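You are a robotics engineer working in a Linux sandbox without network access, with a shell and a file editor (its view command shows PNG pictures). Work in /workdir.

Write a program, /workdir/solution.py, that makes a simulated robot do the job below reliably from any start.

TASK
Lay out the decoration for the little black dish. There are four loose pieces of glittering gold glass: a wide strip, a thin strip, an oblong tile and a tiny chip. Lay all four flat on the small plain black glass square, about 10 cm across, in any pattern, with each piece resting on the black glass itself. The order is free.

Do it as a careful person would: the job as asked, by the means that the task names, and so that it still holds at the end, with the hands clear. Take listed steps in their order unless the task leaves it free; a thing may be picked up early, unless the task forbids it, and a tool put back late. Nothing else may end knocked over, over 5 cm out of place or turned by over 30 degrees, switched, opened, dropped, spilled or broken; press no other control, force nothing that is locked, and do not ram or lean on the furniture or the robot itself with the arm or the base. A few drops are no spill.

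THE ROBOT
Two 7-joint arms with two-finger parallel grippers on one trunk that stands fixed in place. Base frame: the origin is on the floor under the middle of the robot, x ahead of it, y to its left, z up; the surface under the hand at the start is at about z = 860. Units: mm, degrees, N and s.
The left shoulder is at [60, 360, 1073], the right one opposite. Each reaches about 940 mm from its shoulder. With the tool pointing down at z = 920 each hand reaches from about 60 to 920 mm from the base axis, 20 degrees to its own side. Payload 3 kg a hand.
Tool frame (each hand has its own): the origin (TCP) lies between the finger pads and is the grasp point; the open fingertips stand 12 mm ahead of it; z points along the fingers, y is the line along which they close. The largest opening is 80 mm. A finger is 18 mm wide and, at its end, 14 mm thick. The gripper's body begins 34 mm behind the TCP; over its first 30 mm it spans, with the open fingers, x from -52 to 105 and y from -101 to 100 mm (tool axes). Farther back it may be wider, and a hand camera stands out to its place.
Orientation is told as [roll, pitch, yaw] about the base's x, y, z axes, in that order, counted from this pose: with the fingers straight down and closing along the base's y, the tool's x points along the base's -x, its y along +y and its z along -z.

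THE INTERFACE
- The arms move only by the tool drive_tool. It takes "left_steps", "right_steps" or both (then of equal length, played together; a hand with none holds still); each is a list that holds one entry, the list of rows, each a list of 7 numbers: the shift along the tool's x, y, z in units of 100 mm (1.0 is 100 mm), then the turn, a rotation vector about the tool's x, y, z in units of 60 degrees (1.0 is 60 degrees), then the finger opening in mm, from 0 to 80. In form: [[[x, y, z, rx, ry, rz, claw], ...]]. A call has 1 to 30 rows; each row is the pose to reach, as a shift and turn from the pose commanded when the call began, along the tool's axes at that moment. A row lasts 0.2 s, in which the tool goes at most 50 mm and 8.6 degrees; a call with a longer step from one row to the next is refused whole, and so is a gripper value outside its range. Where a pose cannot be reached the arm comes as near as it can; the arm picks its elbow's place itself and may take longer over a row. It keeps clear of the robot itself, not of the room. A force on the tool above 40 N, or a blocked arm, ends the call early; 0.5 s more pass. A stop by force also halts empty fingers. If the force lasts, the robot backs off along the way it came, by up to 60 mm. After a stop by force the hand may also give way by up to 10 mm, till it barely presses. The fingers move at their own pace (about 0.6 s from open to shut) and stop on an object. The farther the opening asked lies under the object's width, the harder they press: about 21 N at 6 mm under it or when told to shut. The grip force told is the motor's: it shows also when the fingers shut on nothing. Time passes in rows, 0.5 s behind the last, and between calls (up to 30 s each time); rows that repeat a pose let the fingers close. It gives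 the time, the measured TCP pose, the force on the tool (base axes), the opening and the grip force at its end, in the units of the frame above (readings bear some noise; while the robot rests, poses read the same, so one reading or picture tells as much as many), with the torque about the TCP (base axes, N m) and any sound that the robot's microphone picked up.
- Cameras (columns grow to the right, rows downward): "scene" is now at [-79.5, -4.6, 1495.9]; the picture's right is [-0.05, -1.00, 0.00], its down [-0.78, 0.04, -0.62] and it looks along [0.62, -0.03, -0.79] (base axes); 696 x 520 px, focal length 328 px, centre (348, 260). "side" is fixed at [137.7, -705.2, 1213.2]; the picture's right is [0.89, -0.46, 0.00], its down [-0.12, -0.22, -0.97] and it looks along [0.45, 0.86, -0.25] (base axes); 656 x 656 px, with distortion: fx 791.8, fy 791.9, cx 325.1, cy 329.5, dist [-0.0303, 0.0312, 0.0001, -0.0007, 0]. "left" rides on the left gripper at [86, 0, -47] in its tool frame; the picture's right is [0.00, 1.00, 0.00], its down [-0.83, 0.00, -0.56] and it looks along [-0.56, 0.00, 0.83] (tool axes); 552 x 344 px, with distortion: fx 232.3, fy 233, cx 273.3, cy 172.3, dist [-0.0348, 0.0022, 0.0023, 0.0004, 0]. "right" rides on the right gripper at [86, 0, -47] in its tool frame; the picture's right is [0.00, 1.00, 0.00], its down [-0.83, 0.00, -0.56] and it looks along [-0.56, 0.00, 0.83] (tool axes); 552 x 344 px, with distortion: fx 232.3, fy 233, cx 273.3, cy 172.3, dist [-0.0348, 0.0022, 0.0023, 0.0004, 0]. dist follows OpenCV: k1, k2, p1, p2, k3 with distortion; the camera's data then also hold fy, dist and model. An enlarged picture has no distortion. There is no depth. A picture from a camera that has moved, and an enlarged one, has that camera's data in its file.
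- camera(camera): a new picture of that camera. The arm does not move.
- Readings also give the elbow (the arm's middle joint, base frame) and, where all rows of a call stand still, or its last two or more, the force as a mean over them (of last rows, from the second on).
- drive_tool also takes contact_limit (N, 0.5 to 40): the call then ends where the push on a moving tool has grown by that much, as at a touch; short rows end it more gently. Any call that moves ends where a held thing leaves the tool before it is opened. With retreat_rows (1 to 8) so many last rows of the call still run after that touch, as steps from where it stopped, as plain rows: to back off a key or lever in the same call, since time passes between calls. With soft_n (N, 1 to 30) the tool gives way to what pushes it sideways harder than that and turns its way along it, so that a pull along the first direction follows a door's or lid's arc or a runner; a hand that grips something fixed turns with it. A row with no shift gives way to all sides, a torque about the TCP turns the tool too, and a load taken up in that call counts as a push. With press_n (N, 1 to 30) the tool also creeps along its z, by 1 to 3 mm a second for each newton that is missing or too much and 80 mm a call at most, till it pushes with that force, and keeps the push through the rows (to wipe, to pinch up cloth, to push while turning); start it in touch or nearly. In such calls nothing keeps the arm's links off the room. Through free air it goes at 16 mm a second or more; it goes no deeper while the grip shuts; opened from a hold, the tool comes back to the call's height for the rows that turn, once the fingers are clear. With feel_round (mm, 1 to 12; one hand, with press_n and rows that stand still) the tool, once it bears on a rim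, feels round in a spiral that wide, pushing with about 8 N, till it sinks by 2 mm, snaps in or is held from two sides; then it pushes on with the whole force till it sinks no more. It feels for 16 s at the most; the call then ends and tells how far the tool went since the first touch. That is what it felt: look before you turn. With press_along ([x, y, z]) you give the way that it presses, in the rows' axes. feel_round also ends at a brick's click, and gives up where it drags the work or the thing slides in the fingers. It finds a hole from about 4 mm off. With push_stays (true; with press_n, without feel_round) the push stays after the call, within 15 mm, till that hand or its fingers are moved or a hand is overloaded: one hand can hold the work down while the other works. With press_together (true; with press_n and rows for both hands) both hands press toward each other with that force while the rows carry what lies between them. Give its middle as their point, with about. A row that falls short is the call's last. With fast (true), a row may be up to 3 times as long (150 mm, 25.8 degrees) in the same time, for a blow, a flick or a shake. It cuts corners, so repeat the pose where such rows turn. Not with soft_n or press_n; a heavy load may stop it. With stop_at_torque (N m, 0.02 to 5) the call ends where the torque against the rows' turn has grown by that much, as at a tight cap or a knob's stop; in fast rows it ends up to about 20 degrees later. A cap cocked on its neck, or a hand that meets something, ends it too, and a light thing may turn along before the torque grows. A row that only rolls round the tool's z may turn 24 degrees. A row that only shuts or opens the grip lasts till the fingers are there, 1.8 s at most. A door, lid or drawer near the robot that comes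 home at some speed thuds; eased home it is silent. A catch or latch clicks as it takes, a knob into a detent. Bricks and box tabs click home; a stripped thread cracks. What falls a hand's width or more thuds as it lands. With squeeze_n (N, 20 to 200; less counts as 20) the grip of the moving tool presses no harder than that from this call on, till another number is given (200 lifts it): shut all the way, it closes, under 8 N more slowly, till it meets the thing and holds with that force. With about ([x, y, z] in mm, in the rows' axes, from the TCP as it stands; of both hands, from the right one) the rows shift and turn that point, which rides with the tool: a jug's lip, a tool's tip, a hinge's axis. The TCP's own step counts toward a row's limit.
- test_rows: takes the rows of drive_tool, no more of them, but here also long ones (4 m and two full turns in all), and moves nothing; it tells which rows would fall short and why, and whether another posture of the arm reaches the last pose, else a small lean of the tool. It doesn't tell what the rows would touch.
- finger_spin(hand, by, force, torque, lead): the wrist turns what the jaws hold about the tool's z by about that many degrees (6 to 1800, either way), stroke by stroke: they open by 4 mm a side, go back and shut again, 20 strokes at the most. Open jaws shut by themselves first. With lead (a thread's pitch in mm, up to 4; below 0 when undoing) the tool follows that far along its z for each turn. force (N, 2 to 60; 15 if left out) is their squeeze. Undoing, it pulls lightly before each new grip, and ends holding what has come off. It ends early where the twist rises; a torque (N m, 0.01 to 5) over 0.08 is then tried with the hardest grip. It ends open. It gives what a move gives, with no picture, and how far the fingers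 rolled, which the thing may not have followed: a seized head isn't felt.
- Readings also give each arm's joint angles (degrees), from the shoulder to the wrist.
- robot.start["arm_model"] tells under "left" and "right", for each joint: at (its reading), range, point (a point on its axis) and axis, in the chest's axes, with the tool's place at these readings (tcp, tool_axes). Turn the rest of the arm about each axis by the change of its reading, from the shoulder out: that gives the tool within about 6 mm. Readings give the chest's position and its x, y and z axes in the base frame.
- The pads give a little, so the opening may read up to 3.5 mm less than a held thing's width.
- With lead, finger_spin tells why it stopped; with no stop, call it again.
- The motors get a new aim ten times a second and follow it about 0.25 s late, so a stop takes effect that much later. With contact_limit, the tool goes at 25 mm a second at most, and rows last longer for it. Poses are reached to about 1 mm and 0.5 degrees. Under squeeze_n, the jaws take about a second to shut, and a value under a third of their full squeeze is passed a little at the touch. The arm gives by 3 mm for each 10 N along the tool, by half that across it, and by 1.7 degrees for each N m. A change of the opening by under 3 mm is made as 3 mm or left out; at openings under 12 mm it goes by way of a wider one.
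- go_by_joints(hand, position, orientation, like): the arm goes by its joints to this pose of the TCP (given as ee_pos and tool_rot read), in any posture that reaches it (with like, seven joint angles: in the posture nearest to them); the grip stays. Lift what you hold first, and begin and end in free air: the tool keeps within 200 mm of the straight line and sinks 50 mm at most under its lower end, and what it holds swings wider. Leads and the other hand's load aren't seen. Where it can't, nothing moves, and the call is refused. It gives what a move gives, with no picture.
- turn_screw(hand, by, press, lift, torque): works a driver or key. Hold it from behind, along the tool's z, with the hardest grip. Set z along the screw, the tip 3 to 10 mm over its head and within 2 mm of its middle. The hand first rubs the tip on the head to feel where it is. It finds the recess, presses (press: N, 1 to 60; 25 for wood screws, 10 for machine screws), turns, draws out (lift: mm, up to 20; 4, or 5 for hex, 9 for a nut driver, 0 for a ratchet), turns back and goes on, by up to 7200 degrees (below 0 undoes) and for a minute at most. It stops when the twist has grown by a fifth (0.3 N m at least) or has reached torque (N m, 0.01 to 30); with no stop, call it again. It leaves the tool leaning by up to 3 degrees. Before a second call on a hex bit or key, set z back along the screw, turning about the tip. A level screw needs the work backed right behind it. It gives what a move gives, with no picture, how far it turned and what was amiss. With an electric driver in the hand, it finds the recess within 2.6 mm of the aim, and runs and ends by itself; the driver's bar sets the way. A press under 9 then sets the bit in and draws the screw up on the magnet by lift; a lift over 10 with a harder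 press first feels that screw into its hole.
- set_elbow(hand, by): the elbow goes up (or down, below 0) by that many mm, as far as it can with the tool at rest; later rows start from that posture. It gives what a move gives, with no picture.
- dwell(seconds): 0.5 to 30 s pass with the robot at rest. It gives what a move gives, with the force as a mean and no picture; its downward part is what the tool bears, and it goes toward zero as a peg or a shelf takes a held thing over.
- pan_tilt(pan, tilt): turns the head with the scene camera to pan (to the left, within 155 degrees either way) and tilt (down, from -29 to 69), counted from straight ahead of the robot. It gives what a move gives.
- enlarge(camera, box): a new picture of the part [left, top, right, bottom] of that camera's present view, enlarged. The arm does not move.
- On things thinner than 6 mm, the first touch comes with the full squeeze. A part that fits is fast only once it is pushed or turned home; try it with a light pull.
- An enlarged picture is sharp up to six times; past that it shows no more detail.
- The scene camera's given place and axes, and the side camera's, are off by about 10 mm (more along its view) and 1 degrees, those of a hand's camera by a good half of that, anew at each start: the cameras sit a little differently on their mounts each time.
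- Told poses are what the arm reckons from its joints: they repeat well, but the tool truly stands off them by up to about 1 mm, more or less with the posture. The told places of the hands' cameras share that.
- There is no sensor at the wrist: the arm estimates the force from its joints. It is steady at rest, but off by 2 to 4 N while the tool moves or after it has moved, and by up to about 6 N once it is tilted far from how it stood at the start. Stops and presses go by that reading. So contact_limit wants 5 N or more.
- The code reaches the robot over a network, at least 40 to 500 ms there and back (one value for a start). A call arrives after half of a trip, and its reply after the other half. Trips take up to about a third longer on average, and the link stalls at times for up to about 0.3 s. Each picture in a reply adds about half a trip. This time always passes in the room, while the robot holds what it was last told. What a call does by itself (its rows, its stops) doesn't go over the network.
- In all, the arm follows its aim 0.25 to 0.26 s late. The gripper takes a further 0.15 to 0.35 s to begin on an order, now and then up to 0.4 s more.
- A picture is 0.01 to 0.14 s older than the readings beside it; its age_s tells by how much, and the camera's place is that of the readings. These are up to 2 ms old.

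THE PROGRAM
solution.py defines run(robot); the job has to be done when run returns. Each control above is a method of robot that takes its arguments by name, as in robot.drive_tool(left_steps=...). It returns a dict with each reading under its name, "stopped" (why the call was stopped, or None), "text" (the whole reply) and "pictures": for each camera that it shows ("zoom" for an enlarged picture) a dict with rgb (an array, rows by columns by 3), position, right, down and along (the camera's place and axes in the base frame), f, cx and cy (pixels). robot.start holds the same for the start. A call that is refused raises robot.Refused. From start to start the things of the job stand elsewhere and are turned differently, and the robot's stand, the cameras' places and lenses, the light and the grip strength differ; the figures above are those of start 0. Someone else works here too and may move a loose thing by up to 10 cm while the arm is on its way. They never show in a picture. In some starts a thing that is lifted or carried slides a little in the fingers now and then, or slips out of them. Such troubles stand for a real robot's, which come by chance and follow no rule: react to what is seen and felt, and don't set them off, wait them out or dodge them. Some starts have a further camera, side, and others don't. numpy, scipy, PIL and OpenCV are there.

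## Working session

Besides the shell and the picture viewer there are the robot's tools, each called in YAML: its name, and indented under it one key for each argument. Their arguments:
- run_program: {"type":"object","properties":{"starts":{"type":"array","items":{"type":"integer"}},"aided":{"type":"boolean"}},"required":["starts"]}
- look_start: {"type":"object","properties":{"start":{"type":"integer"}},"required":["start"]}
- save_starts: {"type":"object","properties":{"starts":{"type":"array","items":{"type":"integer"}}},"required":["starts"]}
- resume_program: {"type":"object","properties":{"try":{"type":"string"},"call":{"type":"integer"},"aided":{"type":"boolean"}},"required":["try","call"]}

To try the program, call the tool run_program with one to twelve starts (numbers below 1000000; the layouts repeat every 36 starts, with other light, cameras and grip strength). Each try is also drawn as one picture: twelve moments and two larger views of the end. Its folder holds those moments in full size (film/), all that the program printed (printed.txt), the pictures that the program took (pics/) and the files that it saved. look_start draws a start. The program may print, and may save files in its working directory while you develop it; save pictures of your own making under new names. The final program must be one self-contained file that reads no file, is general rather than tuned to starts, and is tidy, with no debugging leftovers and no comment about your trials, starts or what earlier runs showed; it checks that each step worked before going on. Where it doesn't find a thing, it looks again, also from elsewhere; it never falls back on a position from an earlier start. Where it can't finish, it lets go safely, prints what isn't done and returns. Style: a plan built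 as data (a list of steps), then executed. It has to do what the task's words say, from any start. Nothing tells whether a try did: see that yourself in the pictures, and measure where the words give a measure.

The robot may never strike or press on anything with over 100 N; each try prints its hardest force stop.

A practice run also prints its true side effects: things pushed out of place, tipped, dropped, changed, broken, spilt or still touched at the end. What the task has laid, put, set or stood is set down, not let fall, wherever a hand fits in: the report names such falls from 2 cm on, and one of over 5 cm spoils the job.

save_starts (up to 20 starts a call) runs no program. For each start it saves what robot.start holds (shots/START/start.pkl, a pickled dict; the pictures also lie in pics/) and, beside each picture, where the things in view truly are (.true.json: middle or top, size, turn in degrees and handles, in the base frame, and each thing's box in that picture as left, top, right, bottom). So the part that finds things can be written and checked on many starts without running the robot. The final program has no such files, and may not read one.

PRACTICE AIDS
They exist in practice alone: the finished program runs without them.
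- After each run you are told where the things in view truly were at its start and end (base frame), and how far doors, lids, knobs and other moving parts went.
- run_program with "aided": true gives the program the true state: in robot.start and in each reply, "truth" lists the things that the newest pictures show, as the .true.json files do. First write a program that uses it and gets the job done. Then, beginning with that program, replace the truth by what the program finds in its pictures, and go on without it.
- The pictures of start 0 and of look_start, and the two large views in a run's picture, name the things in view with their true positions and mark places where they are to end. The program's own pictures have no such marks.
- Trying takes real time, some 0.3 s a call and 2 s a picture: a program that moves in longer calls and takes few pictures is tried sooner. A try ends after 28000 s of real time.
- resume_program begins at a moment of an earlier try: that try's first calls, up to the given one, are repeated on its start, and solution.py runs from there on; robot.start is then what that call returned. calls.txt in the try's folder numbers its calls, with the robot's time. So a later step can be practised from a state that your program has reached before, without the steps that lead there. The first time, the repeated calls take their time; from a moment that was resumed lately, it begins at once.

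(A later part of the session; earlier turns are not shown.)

run_program:
  starts: [21,22,25,26,27,30]
  aided: true

```text
start 21: the program ran to its end; ended at 308 s after 179 calls; force stops 0; side effects: none; picture: runs/009_start21/film.png
truly, at the start (base frame, mm): wide dichroic glass strip middle [582.0, -256.0, 864.0], turned 99.0 degrees; black glass square middle [361.0, 168.0, 861.0], turned -13.0 degrees; thin dichroic glass strip middle [675.0, -85.0, 864.0], turned 45.0 degrees; dichroic glass tile middle [663.0, -63.0, 864.0], turned -123.0 degrees; small dichroic glass chip middle [663.0, -83.0, 864.0], turned 166.0 degrees; big black glass sheet middle [664.0, -207.0, 861.0], turned -90.0 degrees; big white glass sheet middle [776.0, -329.0, 864.0], turned -90.0 degrees; white glass square middle [585.0, -535.0, 861.0], turned -88.0 degrees; clear glass strip middle [650.0, 395.0, 869.0], turned -87.0 degrees; gridded cutting board middle [670.0, 395.0, 864.0], turned -90.0 degrees; turquoise frit jar lid middle [850.0, -525.0, 965.0], turned -152.0 degrees; turquoise frit jar middle [850.0, -525.0, 915.0], turned -152.0 degrees; long clear glass sheet middle [859.0, 7.0, 864.0], turned 53.0 degrees; narrow glue brush middle [925.0, -199.0, 864.0], turned -92.0 degrees; glass scoring wheel middle [864.0, 320.0, 868.0], turned -82.0 degrees; teaspoon middle [755.0, -590.0, 867.0], turned -87.0 degrees
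truly, at the end (base frame, mm): wide dichroic glass strip middle [392.0, 160.0, 864.0], turned 77.0 degrees; black glass square middle [361.0, 168.0, 861.0], turned -13.0 degrees; thin dichroic glass strip middle [331.0, 175.0, 864.0], turned 77.0 degrees; dichroic glass tile middle [354.0, 148.0, 864.0], turned 169.0 degrees; small dichroic glass chip middle [365.0, 190.0, 864.0], turned 169.0 degrees; measuring jug middle [595.0, 715.0, 932.0], turned -90.0 degrees; white glass square middle [585.0, -535.0, 861.0], turned -88.0 degrees; clear glass square middle [585.0, -655.0, 861.0], turned -93.0 degrees; glass grinder plug middle [570.0, 894.0, 938.0], turned 0.0 degrees; clear glass strip middle [650.0, 395.0, 869.0], turned -87.0 degrees
INJECT ('drop', 'rim', -3.0267887237718067) [403. 136.]
setback (lay the wide strip): injected slip
done: lay the wide strip
INJECT ('drop', 'sheet', 2.835096331500824) [554.  -3.]
setback (lay the thin strip): injected slip
done: lay the thin strip
INJECT ('drop', 'sheet', -2.1377855083347415) [584.  -9.]
setback (lay the oblong tile): injected slip
done: lay the oblong tile
INJECT ('drop', 'sheet', -2.577752626979395) [582.  -9.]
setback (lay the tiny chip): injected slip
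done: lay the tiny chip
done: take the hands away
all four pieces lie flat on the black square
calls 179

start 22: the program ran to its end; ended at 295 s after 177 calls; force stops 0; side effects: none; picture: runs/009_start22/film.png
truly, at the start (base frame, mm): wide dichroic glass strip middle [603.0, -97.0, 864.0], turned 63.0 degrees; black glass square middle [359.0, -99.0, 861.0], turned -29.0 degrees; thin dichroic glass strip middle [675.0, -85.0, 864.0], turned 45.0 degrees; dichroic glass tile middle [663.0, -63.0, 864.0], turned -123.0 degrees; small dichroic glass chip middle [663.0, -83.0, 864.0], turned 166.0 degrees; big black glass sheet middle [664.0, -207.0, 861.0], turned -90.0 degrees; big white glass sheet middle [776.0, -329.0, 864.0], turned -90.0 degrees; white glass square middle [585.0, -535.0, 861.0], turned -88.0 degrees; clear glass strip middle [650.0, 395.0, 869.0], turned -87.0 degrees; gridded cutting board middle [670.0, 395.0, 864.0], turned -90.0 degrees; turquoise frit jar lid middle [850.0, -525.0, 965.0], turned -152.0 degrees; glass scoring wheel middle [864.0, 320.0, 868.0], turned -82.0 degrees; turquoise frit jar middle [850.0, -525.0, 915.0], turned -152.0 degrees; clear glass square middle [585.0, -655.0, 861.0], turned -93.0 degrees
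truly, at the end (base frame, mm): wide dichroic glass strip middle [385.0, -114.0, 864.0], turned 61.0 degrees; black glass square middle [359.0, -99.0, 861.0], turned -29.0 degrees; thin dichroic glass strip middle [331.0, -84.0, 864.0], turned 61.0 degrees; dichroic glass tile middle [344.0, -115.0, 864.0], turned -28.0 degrees; small dichroic glass chip middle [364.0, -77.0, 864.0], turned 149.0 degrees; measuring jug middle [595.0, 715.0, 932.0], turned -90.0 degrees; white glass square middle [585.0, -535.0, 861.0], turned -88.0 degrees; clear glass square middle [585.0, -655.0, 861.0], turned -93.0 degrees; glass grinder plug middle [570.0, 894.0, 938.0], turned 0.0 degrees; clear glass strip middle [650.0, 395.0, 869.0], turned -87.0 degrees
INJECT ('drop', 'share', 0.2694746254217722) [ 545. -101.]
setback (lay the wide strip): injected slip
done: lay the wide strip
INJECT ('drop', 'rim', -2.2390835050501803) [392. -63.]
setback (lay the thin strip): injected slip
done: lay the thin strip
INJECT ('drop', 'share', 0.27085802216212673) [577. -76.]
setback (lay the oblong tile): injected slip
done: lay the oblong tile
INJECT ('drop', 'sheet', 3.6216397272707823) [521. -80.]
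setback (lay the tiny chip): injected slip
done: lay the tiny chip
done: take the hands away
all four pieces lie flat on the black square
calls 177

start 25: the program ran to its end; ended at 431 s after 278 calls; force stops 0; side effects: none; picture: runs/009_start25/film.png
truly, at the start (base frame, mm): wide dichroic glass strip middle [669.0, 35.0, 864.0], turned -5.0 degrees; black glass square middle [465.0, -83.0, 861.0], turned 86.0 degrees; thin dichroic glass strip middle [725.0, 65.0, 864.0], turned 45.0 degrees; dichroic glass tile middle [713.0, 87.0, 864.0], turned -123.0 degrees; small dichroic glass chip middle [713.0, 67.0, 864.0], turned 166.0 degrees; white glass square middle [635.0, -385.0, 861.0], turned -88.0 degrees; big black glass sheet middle [714.0, -57.0, 861.0], turned -90.0 degrees; long clear glass sheet middle [909.0, 157.0, 864.0], turned 53.0 degrees; clear glass strip middle [700.0, 545.0, 869.0], turned -87.0 degrees; gridded cutting board middle [720.0, 545.0, 864.0], turned -90.0 degrees; big white glass sheet middle [826.0, -179.0, 864.0], turned -90.0 degrees; clear glass square middle [635.0, -505.0, 861.0], turned -93.0 degrees; glass scoring wheel middle [914.0, 470.0, 868.0], turned -82.0 degrees; marker pen middle [965.0, 430.0, 869.0], turned -78.0 degrees
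truly, at the end (base frame, mm): wide dichroic glass strip middle [462.0, -115.0, 864.0], turned -4.0 degrees; black glass square middle [465.0, -83.0, 861.0], turned 86.0 degrees; thin dichroic glass strip middle [468.0, -50.0, 864.0], turned -3.0 degrees; dichroic glass tile middle [444.0, -83.0, 864.0], turned 179.0 degrees; small dichroic glass chip middle [576.0, -25.0, 861.0], turned 124.0 degrees; clear glass square middle [635.0, -505.0, 861.0], turned -93.0 degrees; fused white glass blank middle [622.0, -755.0, 863.0], turned -92.0 degrees; white glass square middle [635.0, -385.0, 861.0], turned -88.0 degrees; clear glass strip middle [700.0, 545.0, 869.0], turned -87.0 degrees
INJECT ('drop', 'sheet', 0.254581084587274) [575. -34.]
setback (lay the wide strip): injected slip
done: lay the wide strip
INJECT ('drop', 'share', 0.3580928140285653) [623.  24.]
setback (lay the thin strip): injected slip
done: lay the thin strip
INJECT ('drop', 'rim', -1.1096954507072168) [514. -37.]
setback (lay the oblong tile): injected slip
done: lay the oblong tile
INJECT ('drop', 'sheet', 0.2750531382962613) [575. -25.]
setback (lay the tiny chip): injected slip
setback (lay the tiny chip): the fingers do not hold the tiny chip by its edges
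setback (lay the tiny chip): the fingers do not hold the tiny chip by its edges
setback (lay the tiny chip): the fingers do not hold the tiny chip by its edges
setback (lay the tiny chip): the fingers do not hold the tiny chip by its edges
setback (lay the tiny chip): the fingers do not hold the tiny chip by its edges
setback (lay the tiny chip): the fingers do not hold the tiny chip by its edges
setback (lay the tiny chip): the fingers do not hold the tiny chip by its edges
setback (lay the tiny chip): the fingers do not hold the tiny chip by its edges
setback (lay the tiny chip): the fingers do not hold the tiny chip by its edges
setback (lay the tiny chip): the fingers do not hold the tiny chip by its edges
setback (lay the tiny chip): the fingers do not hold the tiny chip by its edges
done: take the hands away
not done: tiny chip
calls 278

start 26: the program ran to its end; ended at 293 s after 191 calls; force stops 0; side effects: none; picture: runs/009_start26/film.png
truly, at the start (base frame, mm): wide dichroic glass strip middle [540.0, -208.0, 864.0], turned 63.0 degrees; black glass square middle [312.0, 174.0, 861.0], turned 68.0 degrees; thin dichroic glass strip middle [625.0, -35.0, 864.0], turned 45.0 degrees; dichroic glass tile middle [613.0, -13.0, 864.0], turned -123.0 degrees; small dichroic glass chip middle [613.0, -33.0, 864.0], turned 166.0 degrees; big black glass sheet middle [614.0, -157.0, 861.0], turned -90.0 degrees; big white glass sheet middle [726.0, -279.0, 864.0], turned -90.0 degrees; white glass square middle [535.0, -485.0, 861.0], turned -88.0 degrees; clear glass strip middle [600.0, 445.0, 869.0], turned -87.0 degrees; long clear glass sheet middle [809.0, 57.0, 864.0], turned 53.0 degrees; gridded cutting board middle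 [620.0, 445.0, 864.0], turned -90.0 degrees; turquoise frit jar lid middle [800.0, -475.0, 965.0], turned -152.0 degrees; glass scoring wheel middle [814.0, 370.0, 868.0], turned -82.0 degrees; marker pen middle [865.0, 330.0, 869.0], turned -78.0 degrees; turquoise frit jar middle [800.0, -475.0, 915.0], turned -152.0 degrees; narrow glue brush middle [875.0, -149.0, 864.0], turned -92.0 degrees
truly, at the end (base frame, mm): wide dichroic glass strip middle [340.0, 162.0, 864.0], turned 68.0 degrees; black glass square middle [312.0, 174.0, 861.0], turned 68.0 degrees; thin dichroic glass strip middle [280.0, 187.0, 864.0], turned -112.0 degrees; dichroic glass tile middle [296.0, 158.0, 864.0], turned 68.0 degrees; small dichroic glass chip middle [318.0, 196.0, 864.0], turned 159.0 degrees; clear glass square middle [535.0, -605.0, 861.0], turned -93.0 degrees; white glass square middle [535.0, -485.0, 861.0], turned -88.0 degrees; measuring jug middle [545.0, 765.0, 932.0], turned -90.0 degrees; clear glass strip middle [600.0, 445.0, 869.0], turned -87.0 degrees; gridded cutting board middle [620.0, 445.0, 864.0], turned -90.0 degrees; fused white glass blank middle [522.0, -855.0, 863.0], turned -92.0 degrees; glass grinder plug middle [520.0, 944.0, 938.0], turned 0.0 degrees; teaspoon middle [705.0, -540.0, 867.0], turned -87.0 degrees; grinder switch middle [685.0, 760.0, 899.0], turned to -13.0 degrees (shut -13.0, open 13.0)
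truly, parts that move: grinder switch turns from -13 (shut) to 13 (open) degrees: -13 at the start, -13 to -13 on the way, -13 at the end
INJECT ('drop', 'sheet', -0.8785075127445294) [476. -92.]
setback (lay the wide strip): injected slip
setback (lay the wide strip): the fingers do not hold the wide strip by its edges
done: lay the wide strip
INJECT ('drop', 'rim', -2.7954527289394573) [340. 122.]
setback (lay the thin strip): injected slip
done: lay the thin strip
INJECT ('drop', 'sheet', 1.3841465393548136) [506.  45.]
setback (lay the oblong tile): injected slip
done: lay the oblong tile
INJECT ('drop', 'sheet', -1.8721025746048472) [516.  42.]
setback (lay the tiny chip): injected slip
done: lay the tiny chip
done: take the hands away
all four pieces lie flat on the black square
calls 191

start 27: the program ran to its end; ended at 1791 s after 949 calls; force stops 0; side effects: none; picture: runs/009_start27/film.png
truly, at the start (base frame, mm): wide dichroic glass strip middle [516.0, -41.0, 864.0], turned 103.0 degrees; black glass square middle [366.0, 23.0, 861.0], turned -129.0 degrees; thin dichroic glass strip middle [625.0, 15.0, 864.0], turned 45.0 degrees; dichroic glass tile middle [613.0, 37.0, 864.0], turned -123.0 degrees; small dichroic glass chip middle [613.0, 17.0, 864.0], turned 166.0 degrees; big black glass sheet middle [614.0, -107.0, 861.0], turned -90.0 degrees; big white glass sheet middle [726.0, -229.0, 864.0], turned -90.0 degrees; turquoise frit jar lid middle [800.0, -425.0, 965.0], turned -152.0 degrees; white glass square middle [535.0, -435.0, 861.0], turned -88.0 degrees; turquoise frit jar middle [800.0, -425.0, 915.0], turned -152.0 degrees; long clear glass sheet middle [809.0, 107.0, 864.0], turned 53.0 degrees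; clear glass strip middle [600.0, 495.0, 869.0], turned -87.0 degrees; gridded cutting board middle [620.0, 495.0, 864.0], turned -90.0 degrees; teaspoon middle [705.0, -490.0, 867.0], turned -87.0 degrees; narrow glue brush middle [875.0, -99.0, 864.0], turned -92.0 degrees; vanilla frit jar lid middle [785.0, -530.0, 945.0], turned -85.0 degrees
truly, at the end (base frame, mm): wide dichroic glass strip middle [298.0, 29.0, 864.0], turned 48.0 degrees; black glass square middle [277.0, 50.0, 861.0], turned -132.0 degrees; thin dichroic glass strip middle [343.0, 35.0, 861.0], turned 46.0 degrees; dichroic glass tile middle [261.0, 35.0, 864.0], turned -41.0 degrees; small dichroic glass chip middle [299.0, 61.0, 864.0], turned -45.0 degrees; clear glass square middle [535.0, -555.0, 861.0], turned -93.0 degrees; white glass square middle [535.0, -435.0, 861.0], turned -88.0 degrees; clear glass strip middle [600.0, 495.0, 869.0], turned -87.0 degrees; measuring jug middle [545.0, 815.0, 932.0], turned -90.0 degrees; gridded cutting board middle [620.0, 495.0, 864.0], turned -90.0 degrees; fused white glass blank middle [522.0, -805.0, 863.0], turned -92.0 degrees; frit cup middle [715.0, -635.0, 888.0], turned -90.0 degrees; teaspoon middle [705.0, -490.0, 867.0], turned -87.0 degrees
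truly, parts that move: running pliers handle turns from 0 (shut) to 13 (open) degrees: 13 at the start, 13 to 13 on the way, 13 at the end; spray bottle trigger turns from 0 (shut) to 20 (open) degrees: -0 at the start, -0 to -0 on the way, -0 at the end; grinder switch turns from -13 (shut) to 13 (open) degrees: -13 at the start, -13 to -13 on the way, -13 at the end
setback (lay the wide strip): the views of the square do not agree
INJECT ('drop', 'rim', 1.3675481459787031) [321.  23.]
setback (lay the wide strip): injected slip
done: lay the wide strip
INJECT ('drop', 'rim', 0.6784311130118503) [336.  42.]
setback (lay the thin strip): injected slip
setback (lay the thin strip): the thin strip is not to be seen
setback (lay the thin strip): the thin strip is not to be seen
setback (lay the thin strip): the thin strip is not to be seen
INJECT ('drop', 'share', 0.5139061612792138) [431.  37.]
setback (lay the oblong tile): injected slip
done: lay the oblong tile
setback (lay the tiny chip): the fingers do not hold the tiny chip by its edges
INJECT ('drop', 'sheet', 1.3793660018825316) [473.  43.]
setback (lay the tiny chip): injected slip
done: lay the tiny chip
setback (lay the thin strip): the thin strip is not to be seen
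setback (lay the thin strip): the thin strip is not to be seen
setback (lay the thin strip): the thin strip is not to be seen
setback (lay the thin strip): the thin strip is not to be seen
setback (lay the thin strip): the thin strip is not to be seen
setback (lay the thin strip): the thin strip is not to be seen
setback (lay the thin strip): the thin strip is not to be seen
setback (lay the thin strip): the thin strip is not to be seen
done: take the hands away
not done: thin strip
calls 949

start 30: the program ran to its end; ended at 577 s after 318 calls; force stops 0; side effects: none; picture: runs/009_start30/film.png
truly, at the start (base frame, mm): wide dichroic glass strip middle [764.0, -77.0, 864.0], turned 98.0 degrees; black glass square middle [503.0, 173.0, 861.0], turned -143.0 degrees; thin dichroic glass strip middle [725.0, -35.0, 864.0], turned 45.0 degrees; dichroic glass tile middle [713.0, -13.0, 864.0], turned -123.0 degrees; small dichroic glass chip middle [713.0, -33.0, 864.0], turned 166.0 degrees; big black glass sheet middle [714.0, -157.0, 861.0], turned -90.0 degrees; clear glass strip middle [700.0, 445.0, 869.0], turned -87.0 degrees; gridded cutting board middle [720.0, 445.0, 864.0], turned -90.0 degrees; big white glass sheet middle [826.0, -279.0, 864.0], turned -90.0 degrees; white glass square middle [635.0, -485.0, 861.0], turned -88.0 degrees
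truly, at the end (base frame, mm): wide dichroic glass strip middle [523.0, 150.0, 864.0], turned 37.0 degrees; black glass square middle [503.0, 173.0, 861.0], turned -143.0 degrees; thin dichroic glass strip middle [484.0, 200.0, 864.0], turned 37.0 degrees; dichroic glass tile middle [487.0, 162.0, 864.0], turned -52.0 degrees; small dichroic glass chip middle [633.0, 52.0, 861.0], turned -154.0 degrees; clear glass square middle [635.0, -605.0, 861.0], turned -93.0 degrees; white glass square middle [635.0, -485.0, 861.0], turned -88.0 degrees; measuring jug middle [645.0, 765.0, 932.0], turned -90.0 degrees
INJECT ('drop', 'share', 0.7174898853481262) [590.  84.]
setback (lay the wide strip): injected slip
done: lay the wide strip
INJECT ('drop', 'rim', 3.036217856204779) [530. 126.]
setback (lay the thin strip): injected slip
done: lay the thin strip
INJECT ('drop', 'share', 0.811681672086908) [528. 129.]
setback (lay the oblong tile): injected slip
setback (lay the oblong tile): a finger came down on something beside the oblong tile
setback (lay the oblong tile): a finger came down on something beside the oblong tile
setback (lay the oblong tile): a finger came down on something beside the oblong tile
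INJECT ('drop', 'sheet', 1.1642620793691894) [645.  45.]
setback (lay the tiny chip): injected slip
setback (lay the tiny chip): the fingers do not hold the tiny chip by its edges
setback (lay the tiny chip): the fingers do not hold the tiny chip by its edges
setback (lay the tiny chip): the fingers do not hold the tiny chip by its edges
setback (lay the oblong tile): a finger came down on something beside the oblong tile
done: lay the oblong tile
setback (lay the tiny chip): the fingers do not hold the tiny chip by its edges
setback (lay the tiny chip): the fingers do not hold the tiny chip by its edges
setback (lay the tiny chip): the fingers do not hold the tiny chip by its edges
setback (lay the tiny chip): the fingers do not hold the tiny chip by its edges
setback (lay the tiny chip): the fingers do not hold the tiny chip by its edges
setback (lay the tiny chip): the fingers do not hold the tiny chip by its edges
setback (lay the tiny chip): the fingers do not hold the tiny chip by its edges
setback (lay the tiny chip): the fingers do not hold the tiny chip by its edges
done: take the hands away
not done: tiny chip
calls 318
```

```bash
cd /workdir; for r in 25 27 30; do echo == $r; awk '/INJECT/{c++} c>=('$r'==25?4:'$r'==27?2:3)' runs/009_start$r/trace.txt | grep -E "enlarge|find_p|choose_grip|triang|TOUCH|setback|done|TRUTH|op=0|gold_spots" | cut -c1-150 | head -34; done
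```

```text
== 25
      TRUTH small dichroic glass chip ([576.0, -25.0, 861.0], 124.0, 0)
  141 t=216.9 left [575.4, -24.1, 886.7] [0.0, -0.1, -54.2] op=0.0 F=[-0.3, 0.5, 2.3]   | 
  142 t=218.1 left [541.8, -46.5, 887.1] [0.0, -0.1, -54.2] op=0.0 F=[-0.8, 0.4, 0.9]   | 
setback (lay the tiny chip): injected slip
  147 enlarge {'camera': 'left', 'box': [219, 66, 329, 161]}
    > find_pieces {tiny chip:R([574.1 -25.1],135.0)}
    > choose_grip G([574.1 -25.1],-45.0,span 8.0,open 18.0)
  149 enlarge {'camera': 'left', 'box': [205, 154, 345, 248]}
    > find_pieces {tiny chip:R([573.7 -22.5],129.0)}
    > triangulate (R([576.  -24.6],129.0), 862.65)
    > choose_grip G([576.  -24.6],-51.0,span 8.0,open 18.0)
  152 t=233.1 left [575.2, -24.6, 875.2] [0.0, 0.0, -51.2] op=18.0 F=[-0.9, 0.0, 2.5] TOUCH stopped in row 12 (left hand): fel | 
  153 t=234.6 left [575.2, -24.6, 875.2] [0.0, 0.1, -51.2] op=18.0 F=[-0.7, -0.2, 2.3] TOUCH stopped in row 4 (left hand): felt | 
  154 t=236.0 left [575.2, -24.6, 875.2] [0.0, 0.0, -51.2] op=0.0 F=[-0.9, -0.2, 2.2]   | 
setback (lay the tiny chip): the fingers do not hold the tiny chip by its edges
  159 enlarge {'camera': 'left', 'box': [220, 66, 330, 161]}
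    > find_pieces {tiny chip:R([575.7 -23.3],126.0)}
    > choose_grip G([575.7 -23.3],36.0,span 10.0,open 20.0)
  161 enlarge {'camera': 'left', 'box': [204, 157, 346, 247]}
    > find_pieces {tiny chip:R([574.3 -25.8],126.0)}
    > triangulate (R([576.1 -24.4],126.0), 863.44)
    > choose_grip G([576.1 -24.4],36.0,span 10.0,open 20.0)
  164 t=252.5 left [576.7, -24.6, 875.3] [0.2, -0.2, 35.8] op=21.1 F=[-0.8, 0.8, 2.4] TOUCH stopped in row 13 (left hand): fel | 
  165 t=253.9 left [576.7, -24.7, 875.3] [0.2, -0.2, 35.8] op=21.1 F=[-0.5, 1.0, 2.4] TOUCH stopped in row 4 (left hand): felt | 
  166 t=255.5 left [576.7, -24.7, 875.3] [0.2, -0.2, 35.8] op=0.0 F=[-0.7, 1.0, 2.1]   | 
setback (lay the tiny chip): the fingers do not hold the tiny chip by its edges
  171 enlarge {'camera': 'left', 'box': [220, 67, 330, 162]}
    > find_pieces {tiny chip:R([575.8 -24.4],126.0)}
    > choose_grip G([575.8 -24.4],-54.0,span 8.0,open 18.0)
  173 enlarge {'camera': 'left', 'box': [205, 154, 344, 248]}
    > find_pieces {tiny chip:R([575.1 -22.5],126.0)}
    > triangulate (R([576.9 -24.9],126.0), 862.63)
    > choose_grip G([576.9 -24.9],-54.0,span 8.0,open 18.0)
  176 t=270.2 left [576.6, -24.4, 875.3] [-0.2, 0.1, -54.1] op=16.9 F=[-0.6, 0.9, 3.2] TOUCH stopped in row 11 (left hand): fel | 
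== 27
      TRUTH thin dichroic glass strip ([343.0, 35.0, 861.0], 46.0, 180)
  106 t=173.4 right [317.1, 22.0, 885.0] [-0.3, -0.4, 46.6] op=0.0 F=[1.4, 0.3, 1.0]   | 
  107 t=174.6 right [277.2, 25.5, 887.1] [0.2, -0.1, 47.0] op=0.0 F=[1.2, 2.0, 0.1]   | 
setback (lay the thin strip): injected slip
  112 enlarge {'camera': 'right', 'box': [156, 13, 393, 197]}
    > find_pieces {wide strip:R([298.1  28.9],48.6)}
  114 enlarge {'camera': 'right', 'box': [154, 11, 392, 198]}
    > find_pieces {oblong tile:R([612.9  36.6],58.8), tiny chip:R([612.9  16.3],168.0)}
  116 enlarge {'camera': 'right', 'box': [86, 0, 459, 248]}
    > gold_spots ([298.25  28.86], [190.05 200.37])
  118 enlarge {'camera': 'right', 'box': [88, 0, 462, 248]}
    > gold_spots ([613.51  33.8 ])
  120 enlarge {'camera': 'right', 'box': [128, 13, 412, 220]}
    > find_pieces {oblong tile:R([613.2  36.6],58.7), tiny chip:R([613.3  16.2],171.0)}
  123 enlarge {'camera': 'left', 'box': [97, 8, 435, 240]}
    > gold_spots ([1008.37  449.26], [915.77 563.08], [811.71 433.18])
  125 enlarge {'camera': 'left', 'box': [142, 23, 390, 210]}
    > find_pieces {}
    > gold_spots ([327.19  12.88], [657.01  15.17], [861.75 433.21])
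  129 enlarge {'camera': 'scene', 'box': [235, 187, 384, 282]}
    > gold_spots ([656.69  16.92], [973.01  18.63], [ 936.51 -104.48])
  130 enlarge {'camera': 'scene', 'box': [324, 180, 476, 268]}
    > gold_spots ([ 936.1  -132.91], [ 914.09 -494.83], [ 927.6 -485.2])
  131 enlarge {'camera': 'scene', 'box': [119, 194, 282, 298]}
    > gold_spots ([973.68 564.99], [862.   431.67])
  132 enlarge {'camera': 'scene', 'box': [218, 235, 420, 399]}
    > gold_spots ([326.96  12.4 ], [184.45 -92.04])
  133 enlarge {'camera': 'scene', 'box': [335, 225, 542, 372]}
    > gold_spots ([ 186.45 -108.02])
  134 enlarge {'camera': 'scene', 'box': [51, 246, 282, 429]}
    > gold_spots ()
  136 enlarge {'camera': 'right', 'box': [86, 0, 458, 247]}
    > gold_spots ()
  139 enlarge {'camera': 'left', 'box': [98, 7, 436, 239]}
== 30
      TRUTH dichroic glass tile ([530.0, 129.0, 864.0], -90.0, 11)
  104 t=191.8 right [528.7, 130.9, 887.4] [0.0, -0.2, 92.5] op=0.0 F=[-0.6, 0.1, -0.2]   | 
  105 t=193.2 right [496.3, 155.2, 887.4] [0.0, -0.2, 93.0] op=0.0 F=[0.8, -0.2, 0.6]   | 
setback (lay the oblong tile): injected slip
  110 enlarge {'camera': 'right', 'box': [199, 47, 337, 165]}
    > find_pieces {wide strip:R([523.4 148.2],36.9), oblong tile:R([530.7 128.6],82.1)}
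    > choose_grip G([530.7 128.6],82.1,span 18.0,open 28.0)
  112 enlarge {'camera': 'right', 'box': [184, 134, 351, 254]}
    > find_pieces {wide strip:R([522.6 147.9],36.8), oblong tile:R([530.4 128.4],86.9)}
    > triangulate (R([530.4 128.5],86.9), 865.82)
    > choose_grip G([530.4 128.5],86.9,span 18.0,open 28.0)
  115 t=209.7 right [529.8, 128.7, 878.5] [-0.2, -0.2, 87.1] op=28.1 F=[0.8, -0.4, 1.8] TOUCH stopped in row 7 (right hand): fel | 
  116 t=211.4 right [529.9, 128.8, 878.4] [-0.2, -0.2, 87.1] op=28.1 F=[0.5, -1.0, 2.1] TOUCH stopped in row 4 (right hand): fel | 
setback (lay the oblong tile): a finger came down on something beside the oblong tile
  120 enlarge {'camera': 'right', 'box': [199, 48, 336, 166]}
    > find_pieces {wide strip:R([523.4 148.4],37.1), oblong tile:R([531.  128.5],87.8)}
    > choose_grip G([531.  128.5],-2.2,span 28.0,open 38.0)
  122 enlarge {'camera': 'right', 'box': [172, 139, 356, 246]}
    > find_pieces {wide strip:R([523.4 148.4],36.9), oblong tile:R([530.8 128.7],77.7)}
    > triangulate (R([531.  128.7],77.7), 865.77)
    > choose_grip G([531.  128.7],-12.3,span 28.0,open 38.0)
  125 t=227.0 right [531.4, 129.1, 878.3] [-0.2, -0.1, -12.6] op=37.8 F=[0.0, -0.3, 2.0] TOUCH stopped in row 10 (right hand): fe | 
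  126 t=228.8 right [531.4, 129.1, 878.2] [0.1, -0.1, -12.6] op=37.8 F=[-0.4, 0.6, 0.8] TOUCH stopped in row 5 (right hand): fel | 
setback (lay the oblong tile): a finger came down on something beside the oblong tile
  130 enlarge {'camera': 'right', 'box': [201, 48, 338, 166]}
    > find_pieces {wide strip:R([523.5 148.6],37.0), oblong tile:R([531.1 128.4],82.7)}
    > choose_grip G([531.1 128.4],82.7,span 18.0,open 28.0)
  132 enlarge {'camera': 'right', 'box': [182, 132, 349, 254]}
    > find_pieces {wide strip:R([522.6 148.3],36.8), oblong tile:R([530.8 128.3],87.0)}
    > triangulate (R([530.8 128.3],87.0), 866.05)
    > choose_grip G([530.8 128.3],87.0,span 18.0,open 28.0)
  135 t=244.0 right [531.7, 128.1, 878.3] [0.2, -0.2, 86.8] op=28.1 F=[0.8, -0.3, 1.6] TOUCH stopped in row 8 (right hand): fel | 
  136 t=245.7 right [531.9, 128.2, 878.3] [0.3, -0.2, 86.8] op=28.1 F=[0.3, -0.7, 1.7] TOUCH stopped in row 4 (right hand): fel | 
setback (lay the oblong tile): a finger came down on something beside the oblong tile
```

```bash
cd /workdir && wc -l dev/main.py && sed -n 1,420p dev/main.py
```

```text
1016 dev/main.py
"""Lays the four pieces of gold glass flat on the small black glass square.

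Pictures are redrawn as charts (views straight down on a level plane), in which
the square and the pieces are found by colour and size. Each piece is pinched by
its edges with the fingertips on the surface that it lies on, carried low, set
down by touch and then checked in a new picture.

Lengths are in mm and angles in degrees; places are in the base frame.
"""
from dataclasses import dataclass, replace
from itertools import chain, product

import cv2
import numpy as np
from scipy.optimize import least_squares
from scipy.spatial.transform import Rotation

# The bench and the glass.
BENCH = 860.0
GLASS = 3.0
SQUARE_SIDE = 100.0
SQUARE_TOP = BENCH + GLASS
PIECE_TOP = SQUARE_TOP + GLASS
AREA_CENTRE, AREA_HALF = np.array([570.0, 0.0]), np.array([340.0, 500.0])

# The robot. Heights are those of the TCP.
TIP = 12.0
FINGER_WIDTH, FINGER_THICKNESS, WIDEST_OPENING = 18.0, 14.0, 80.0
TOOL_DOWN = np.diag([-1.0, 1.0, -1.0])
SHOULDERS = {"left": (60.0, 360.0), "right": (60.0, -360.0)}
PARKING = {"left": (350.0, 580.0), "right": (350.0, -580.0)}
PARK_Z, SEARCH_Z, LOOK_Z, HOVER_Z = 1130.0, 1060.0, 1000.0, 910.0
CARRY_Z = SQUARE_TOP + TIP + 12.0
MOUNT_SPREAD = np.array([6.0, 6.0, 6.0, 0.7, 0.7, 0.7])  # of a hand camera's place and axes
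EASY_REACH, LOOK_REACH, FULL_REACH = (380.0, 720.0), (300.0, 760.0), 800.0

# Views of the square from a hand: the wrist's turn, the camera's lag behind it, the height.
CALIBRATION_VIEWS = [(0, 85, LOOK_Z), (-75, 80, 945), (0, 70, 915), (75, 80, 945)]
INSPECTION_VIEWS = [(0, 75, 970), (60, 100, 945), (-60, 100, 945)]
SEARCH_GRID = [np.array(place, float) for place in product((600, 400, 780), (0, -200, 200, -400, 400))]
TRIES_PER_TASK, ROUNDS = 4, 3


@dataclass(frozen=True)
class Piece:
    name: str
    length: float
    width: float
    slot: tuple  # its place in the pattern: two offsets and an angle on the square


PIECES = [
    Piece("wide strip", 70.0, 10.0, (0.0, -30.0, 0.0)),
    Piece("thin strip", 71.0, 5.0, (0.0, 32.0, 0.0)),
    Piece("oblong tile", 28.0, 18.0, (-21.0, 2.0, 90.0)),
    Piece("tiny chip", 10.0, 8.0, (23.0, 2.0, 90.0)),
]


class Setback(Exception):
    """A step did not work out; the task that it belongs to may be tried anew."""


# ------------------------------------------------------------------ geometry

def heading(angle):
    return np.array([np.cos(np.radians(angle)), np.sin(np.radians(angle))])


def wrap(angle, period=360.0):
    return (angle + period / 2) % period - period / 2


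def distance(a, b):
    return float(np.linalg.norm(np.subtract(a, b)))


def at_height(points, z):
    points = np.asarray(points, float)
    return np.concatenate([points, np.full(points.shape[:-1] + (1,), z)], axis=-1)


def grid(first, second):
    return np.stack(np.meshgrid(first, second), axis=-1)


def shortfall(value, wanted):
    return max(0.0, wanted - value)


@dataclass(frozen=True)
class Rect:
    """A level rectangle; its length lies along its angle."""
    centre: np.ndarray
    angle: float
    length: float
    width: float

    @property
    def axes(self):
        return np.array([heading(self.angle), heading(self.angle + 90)])

    @property
    def half(self):
        return np.array([self.length, self.width]) / 2

    def world(self, local):
        return self.centre + np.asarray(local) @ self.axes

    def local(self, points):
        return (points - self.centre) @ self.axes.T

    def outside(self, points):
        """Distance of points from the outline, negative within it."""
        excess = np.abs(self.local(points)) - self.half
        return np.linalg.norm(np.maximum(excess, 0), axis=-1) + np.minimum(excess.max(axis=-1), 0)

    def samples(self, step=1.5):
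        spans = [np.linspace(-half, half, int(2 * half / step) + 2) for half in self.half]
        return self.world(grid(*spans).reshape(-1, 2))

    def grown(self, margin):
        return replace(self, length=self.length + 2 * margin, width=self.width + 2 * margin)

    def gap_to(self, other):
        return float(other.outside(self.samples()).min())

    def margin_in(self, other):
        return float(-other.outside(self.samples()).max())

    def moved_with(self, old, new):
        """Where this rectangle is once what it lies on has gone from old to new."""
        return replace(self, centre=new.world(old.local(self.centre)),
                       angle=self.angle + new.angle - old.angle)


@dataclass(frozen=True)
class Grip:
    """A pinch straight from above. The fingers close across the yaw."""
    centre: np.ndarray
    yaw: float
    span: float  # size of the piece between the pads
    depth: float  # size of the piece along the yaw
    opening: float

    def fingers(self):
        """The two patches of ground that the fingertips need."""
        inner, outer = self.span / 2 + 1, self.opening / 2 + FINGER_THICKNESS
        reach = heading(self.yaw + 90) * (inner + outer) / 2
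        return [Rect(self.centre + side * reach, self.yaw, FINGER_WIDTH, outer - inner)
                for side in (-1, 1)]

    def is_near(self, other, within):
        return distance(self.centre, other.centre) < within and abs(wrap(self.yaw - other.yaw, 180)) < 15


# -------------------------------------------------------------------- vision

def is_gold(rgb):
    red, green, blue = np.moveaxis(rgb, -1, 0)
    return (red - blue > 0.3 * red + 12) & (green > 0.3 * red) & (green < 1.15 * red)


def is_past_blur(rgb, step):
    """Where the colour is at least about half as warm as the warmest close by."""
    warmth = rgb[..., 0] - rgb[..., 2]
    cells = 2 * int(3 / step) + 1
    return warmth > 0.5 * cv2.dilate(cv2.GaussianBlur(warmth, (0, 0), 0.8 / step), np.ones((cells, cells)))


def is_blue(rgb):
    return rgb[..., 2] > 1.2 * rgb[..., 0] + 10


def is_dark(rgb):
    return (rgb.max(axis=-1) < 90) & ~is_blue(rgb)


def is_pale(rgb):
    return (rgb.min(axis=-1) > 62) & ~is_blue(rgb)


class View:
    """A picture with its camera, corrected by the error of the camera's mount."""

    def __init__(self, picture, mount=np.zeros(6), hand=None):
        self.picture, self.hand = picture, hand
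        told = np.column_stack([picture[axis] for axis in ("right", "down", "along")])
        self.position = picture["position"] + told @ mount[:3]
        self.axes = told @ Rotation.from_rotvec(mount[3:], degrees=True).as_matrix()
        self.size = np.array(picture["rgb"].shape[1::-1])

    def remounted(self, mount):
        return View(self.picture, mount, self.hand)

    def pixels(self, points):
        picture = self.picture
        ahead = (points - self.position) @ self.axes
        depth = np.maximum(ahead[..., 2], 1.0)
        x, y = np.clip(ahead[..., 0] / depth, -3, 3), np.clip(ahead[..., 1] / depth, -3, 3)
        k1, k2, p1, p2, k3 = picture.get("dist", np.zeros(5))
        r2 = x * x + y * y
        radial = 1 + r2 * (k1 + r2 * (k2 + r2 * k3))
        u = x * radial + 2 * p1 * x * y + p2 * (r2 + 2 * x * x)
        v = y * radial + 2 * p2 * x * y + p1 * (r2 + 2 * y * y)
        return np.stack([picture["f"] * u + picture["cx"],
                         picture.get("fy", picture["f"]) * v + picture["cy"]], axis=-1)

    def box_around(self, points):
        """The part of the picture that shows these points, if any."""
        pixels = self.pixels(points)
        low = np.clip(np.floor(pixels.min(axis=0)), 0, self.size)
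        high = np.clip(np.ceil(pixels.max(axis=0)), 0, self.size)
        return [int(v) for v in (*low, *high)] if (high - low).min() >= 20 else None

    def sample(self, points):
        """Colours at a 2-D array of points, and whether the picture shows each."""
        pixels = (self.pixels(points) - 0.5).astype(np.float32)
        smooth = cv2.GaussianBlur(self.picture["rgb"].astype(np.float32), (0, 0), 0.6)
        shown = ((pixels >= 1) & (pixels <= self.size - 2)).all(axis=-1) & ~self.behind_fingers(points)
        return cv2.remap(smooth, pixels, None, cv2.INTER_LINEAR), shown

    def behind_fingers(self, points):
        hidden = np.zeros(points.shape[:-1], bool)
        if self.hand is None:
            return hidden
        tcp, axes, opening = self.hand
        eye, ray = (self.position - tcp) @ axes, (points - self.position) @ axes
        for x in (-FINGER_WIDTH / 2, 0, FINGER_WIDTH / 2):
            share = (x - eye[0]) / np.minimum(ray[..., 0], -1e-3)
            beside = np.abs(eye[1] + share * ray[..., 1]) - opening / 2
            ahead = eye[2] + share * ray[..., 2]
            thickness = FINGER_THICKNESS + 3 + 1.5 * np.maximum(-ahead, 0)
            hidden |= (share < 1) & (ahead < TIP + 2) & (beside > -1) & (beside < thickness)
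        return hidden

    def slope_to(self, place, z):
        """How far a thing seen at this place truly lies off it, per mm that it is higher."""
        return (self.position[:2] - place) / (self.position[2] - z)


class Chart:
    """What a view shows of a level plane, as seen straight from above."""

    def __init__(self, view, centre, half, z, step):
        self.step = step
        half = np.broadcast_to(half, 2)
        self.places = centre + grid(*(np.arange(-h, h + step / 2, step) for h in half))
        rgb, self.shown = view.sample(at_height(self.places, z))
        self.gold, self.blue, self.dark, self.pale = (
            test(rgb) & self.shown for test in (is_gold, is_blue, is_dark, is_pale))
        self.gold &= is_past_blur(rgb, step)

    def read(self, layer, points):
        index = np.rint((points - self.places[0, 0]) / self.step).astype(int)
        column, row = np.clip(index, 0, np.array(layer.shape[::-1]) - 1).T
        return layer[row, column]

    def distance_to(self, mask):
        return self.step * cv2.distanceTransform((~mask).astype(np.uint8), cv2.DIST_L2, 5)

    def best_match(self, layer, length, width, rim, period):
        """The rectangle with most of the layer within it and least in a rim around it."""
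        reach = np.hypot(length, width) / 2 + rim[1]
        cells = int(reach / self.step) + 1
        offsets = grid(*[np.arange(-cells, cells + 1) * self.step] * 2)
        rows, columns = np.nonzero(layer > 0)
        window = np.s_[max(rows.min() - 5, 0):rows.max() + 6, max(columns.min() - 5, 0):columns.max() + 6]
        part, best = layer[window].astype(np.float32), (-np.inf, None)
        for angle in np.arange(0, period, 3.0):
            shape = Rect(np.zeros(2), angle, length, width)
            outside = shape.outside(offsets)
            within, around = np.clip(0.5 - outside / self.step, 0, 1), (outside > rim[0]) & (outside < rim[1])
            kernel = (within / within.sum() - around / around.sum()).astype(np.float32)
            _, score, _, (column, row) = cv2.minMaxLoc(
                cv2.filter2D(part, -1, kernel, borderType=cv2.BORDER_CONSTANT))
            if score > best[0]:
                best = (score, replace(shape, centre=self.places[window][row, column]))
        return best[1]


def mean_of(layer, where):
    return layer[where].mean() if where.any() else 0.0


def find_pieces(chart):
    """The gold pieces that a chart shows whole. Large ones are taken out first, as they may touch."""
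    gold, found = chart.gold.copy(), {}
    for piece in sorted(PIECES, key=lambda p: -p.length * p.width):
        if gold.sum() * chart.step ** 2 < 0.6 * piece.length * piece.width:
            continue
        rect = chart.best_match(gold, piece.length, piece.width, (0.5, 2.5), 180)
        for _ in range(2):
            rect = centred_on(rect, chart.places[gold & (rect.outside(chart.places) < 1.2)])
        outside = rect.outside(chart.places)
        rim = (outside > 1) & (outside < 3)
        beyond_ends = rim & (np.abs(rect.local(chart.places)[..., 1]) < piece.width / 2)
        if mean_of(gold, outside < -0.5) > 0.78 and mean_of(gold, rim) < 0.2 and mean_of(gold, beyond_ends) < 0.35:
            gold &= outside > 1.0
            if np.count_nonzero(chart.shown & (outside < 0)) * chart.step ** 2 > 0.92 * piece.length * piece.width:
                found[piece] = rect
    return found


def centred_on(rect, points):
    """The rectangle moved onto these points, and turned with them if it is oblong."""
    if len(points) < 10:
        return rect
    (xx, xy), (_, yy) = np.cov(points.T)
    oblong = rect.length > 1.4 * rect.width
    angle = np.degrees(np.arctan2(2 * xy, xx - yy)) / 2 if oblong else rect.angle
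    return replace(rect, centre=points.mean(axis=0), angle=angle)


def gold_spots(chart):
    """Places of gold patches no larger than the pieces together, those on black glass first."""
    count, labels = cv2.connectedComponents(cv2.dilate(chart.gold.astype(np.uint8), np.ones((3, 3))))
    spots = []
    for label in range(1, count):
        patch = labels == label
        points = chart.places[patch & chart.gold]
        if 12 < len(points) * chart.step ** 2 < 5000 and np.ptp(points, axis=0).max() < 170:
            around = cv2.dilate(patch.astype(np.uint8), np.ones((7, 7))).astype(bool) & ~patch
            spots.append((mean_of(chart.dark, around), points.mean(axis=0)))
    return [place for _, place in sorted(spots, key=lambda spot: -spot[0])]


def match_square(chart):
    """A black patch of the square's size with the blue bench around it, roughly placed."""
    layer = (chart.dark | chart.gold).astype(float) - chart.blue
    if (layer > 0).sum() * chart.step ** 2 < 0.3 * SQUARE_SIDE ** 2:
        return None
    rect = chart.best_match(layer, SQUARE_SIDE, SQUARE_SIDE, (2.0, 10.0), 90)
    outside = rect.outside(chart.places)
    within, around = chart.shown & (outside < -3), chart.shown & (outside > 5) & (outside < 12)
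    if within.sum() * chart.step ** 2 < 0.4 * SQUARE_SIDE ** 2:
        return None
    return rect if mean_of(layer, within) > 0.55 and mean_of(layer, around) < -0.3 else None


def edge_height(view, square, normal):
    """The outline is the glass's lower edge where the camera sees its side, else the upper."""
    return BENCH if (view.position[:2] - square.centre) @ normal > square.length / 2 else SQUARE_TOP


def trace_edges(view, square):
    """For each side of the square, the rays (camera axes) to where black turns to blue."""
    across, edges = np.arange(-9, 9.01, 0.25), []
    for side in range(4):
        frame = replace(square, angle=square.angle + 90 * side)
        z = edge_height(view, square, frame.axes[0])
        local = grid(square.length / 2 + across, np.arange(-45, 46, 2.5))
        rgb, shown = view.sample(at_height(frame.world(local), z))
        level, blue = rgb[..., 2], is_blue(rgb)
        points = []
        for row in np.flatnonzero(shown.all(axis=1)):
            steps = np.flatnonzero(blue[row, 8:-8] & ~blue[row, 7:-9]) + 8
            if len(steps) == 0:
                continue
            near = slice(steps[0] - 8, steps[0] + 9)
            profile = level[row, near]
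            if profile[-1] > 1.8 * profile[0] + 10 and blue[row, near][-1]:
                edge = np.interp((profile[0] + profile[-1]) / 2, np.maximum.accumulate(profile), across[near])
                points.append((square.length / 2 + edge, local[row, 0, 1]))
        rays = at_height(frame.world(np.reshape(points, (-1, 2))), z) - view.position
        edges.append(rays @ view.axes)
    return edges


def edge_misses(view, edges, square):
    """How far each traced point lies off its side of the square."""
    misses = []
    for side, rays in enumerate(edges):
        normal, rays = heading(square.angle + 90 * side), rays @ view.axes.T
        reach = (edge_height(view, square, normal) - view.position[2]) / rays[:, 2:]
        misses.append((view.position[:2] + reach * rays[:, :2] - square.centre) @ normal - square.length / 2)
    return misses


def measure_square(view, near, search):
    """The square as a view shows it near a place, named by the sides that it had there."""
    rough = match_square(Chart(view, near.centre, SQUARE_SIDE * 0.8 + search, SQUARE_TOP, 2.0))
    if rough is None:
        return None
    square = replace(rough, angle=near.angle + wrap(rough.angle - near.angle, 90))
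    for _ in range(2):
        edges = trace_edges(view, square)

        def misses(pose):
            return np.concatenate(edge_misses(view, edges, replace(square, centre=pose[:2], angle=pose[2])))

        if min(len(edges[0]) + len(edges[2]), len(edges[1]) + len(edges[3])) < 8:
            return None
        pose = least_squares(misses, [*square.centre, square.angle], loss="soft_l1", f_scale=0.3).x
        square = replace(square, centre=pose[:2], angle=pose[2])
    return square


def solve_mount(sightings):
    """The error of a hand camera's mount that makes its sightings of the square agree."""
    traced = [(view, trace_edges(view, square)) for view, square in sightings]
    first = sightings[0][1]

    def unpack(values):
        return values[:6], replace(first, centre=values[6:8], angle=values[8], length=values[9], width=values[9])

    def misses(values):
        mount, square = unpack(values)
        return [np.concatenate(edge_misses(view.remounted(mount), edges, square)) for view, edges in traced]

    def residuals(values):
        return np.concatenate(misses(values) + [values[:6] / MOUNT_SPREAD, [2 * (values[9] - SQUARE_SIDE)]])

    start = np.array([0, 0, 0, 0, 0, 0, *first.centre, first.angle, SQUARE_SIDE])
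    values = least_squares(residuals, start, loss="soft_l1", f_scale=0.5).x
    mount, square = unpack(values)
    worst = max(np.median(np.abs(view_misses)) for view_misses in misses(values))
    return mount, replace(square, length=SQUARE_SIDE, width=SQUARE_SIDE), worst
```

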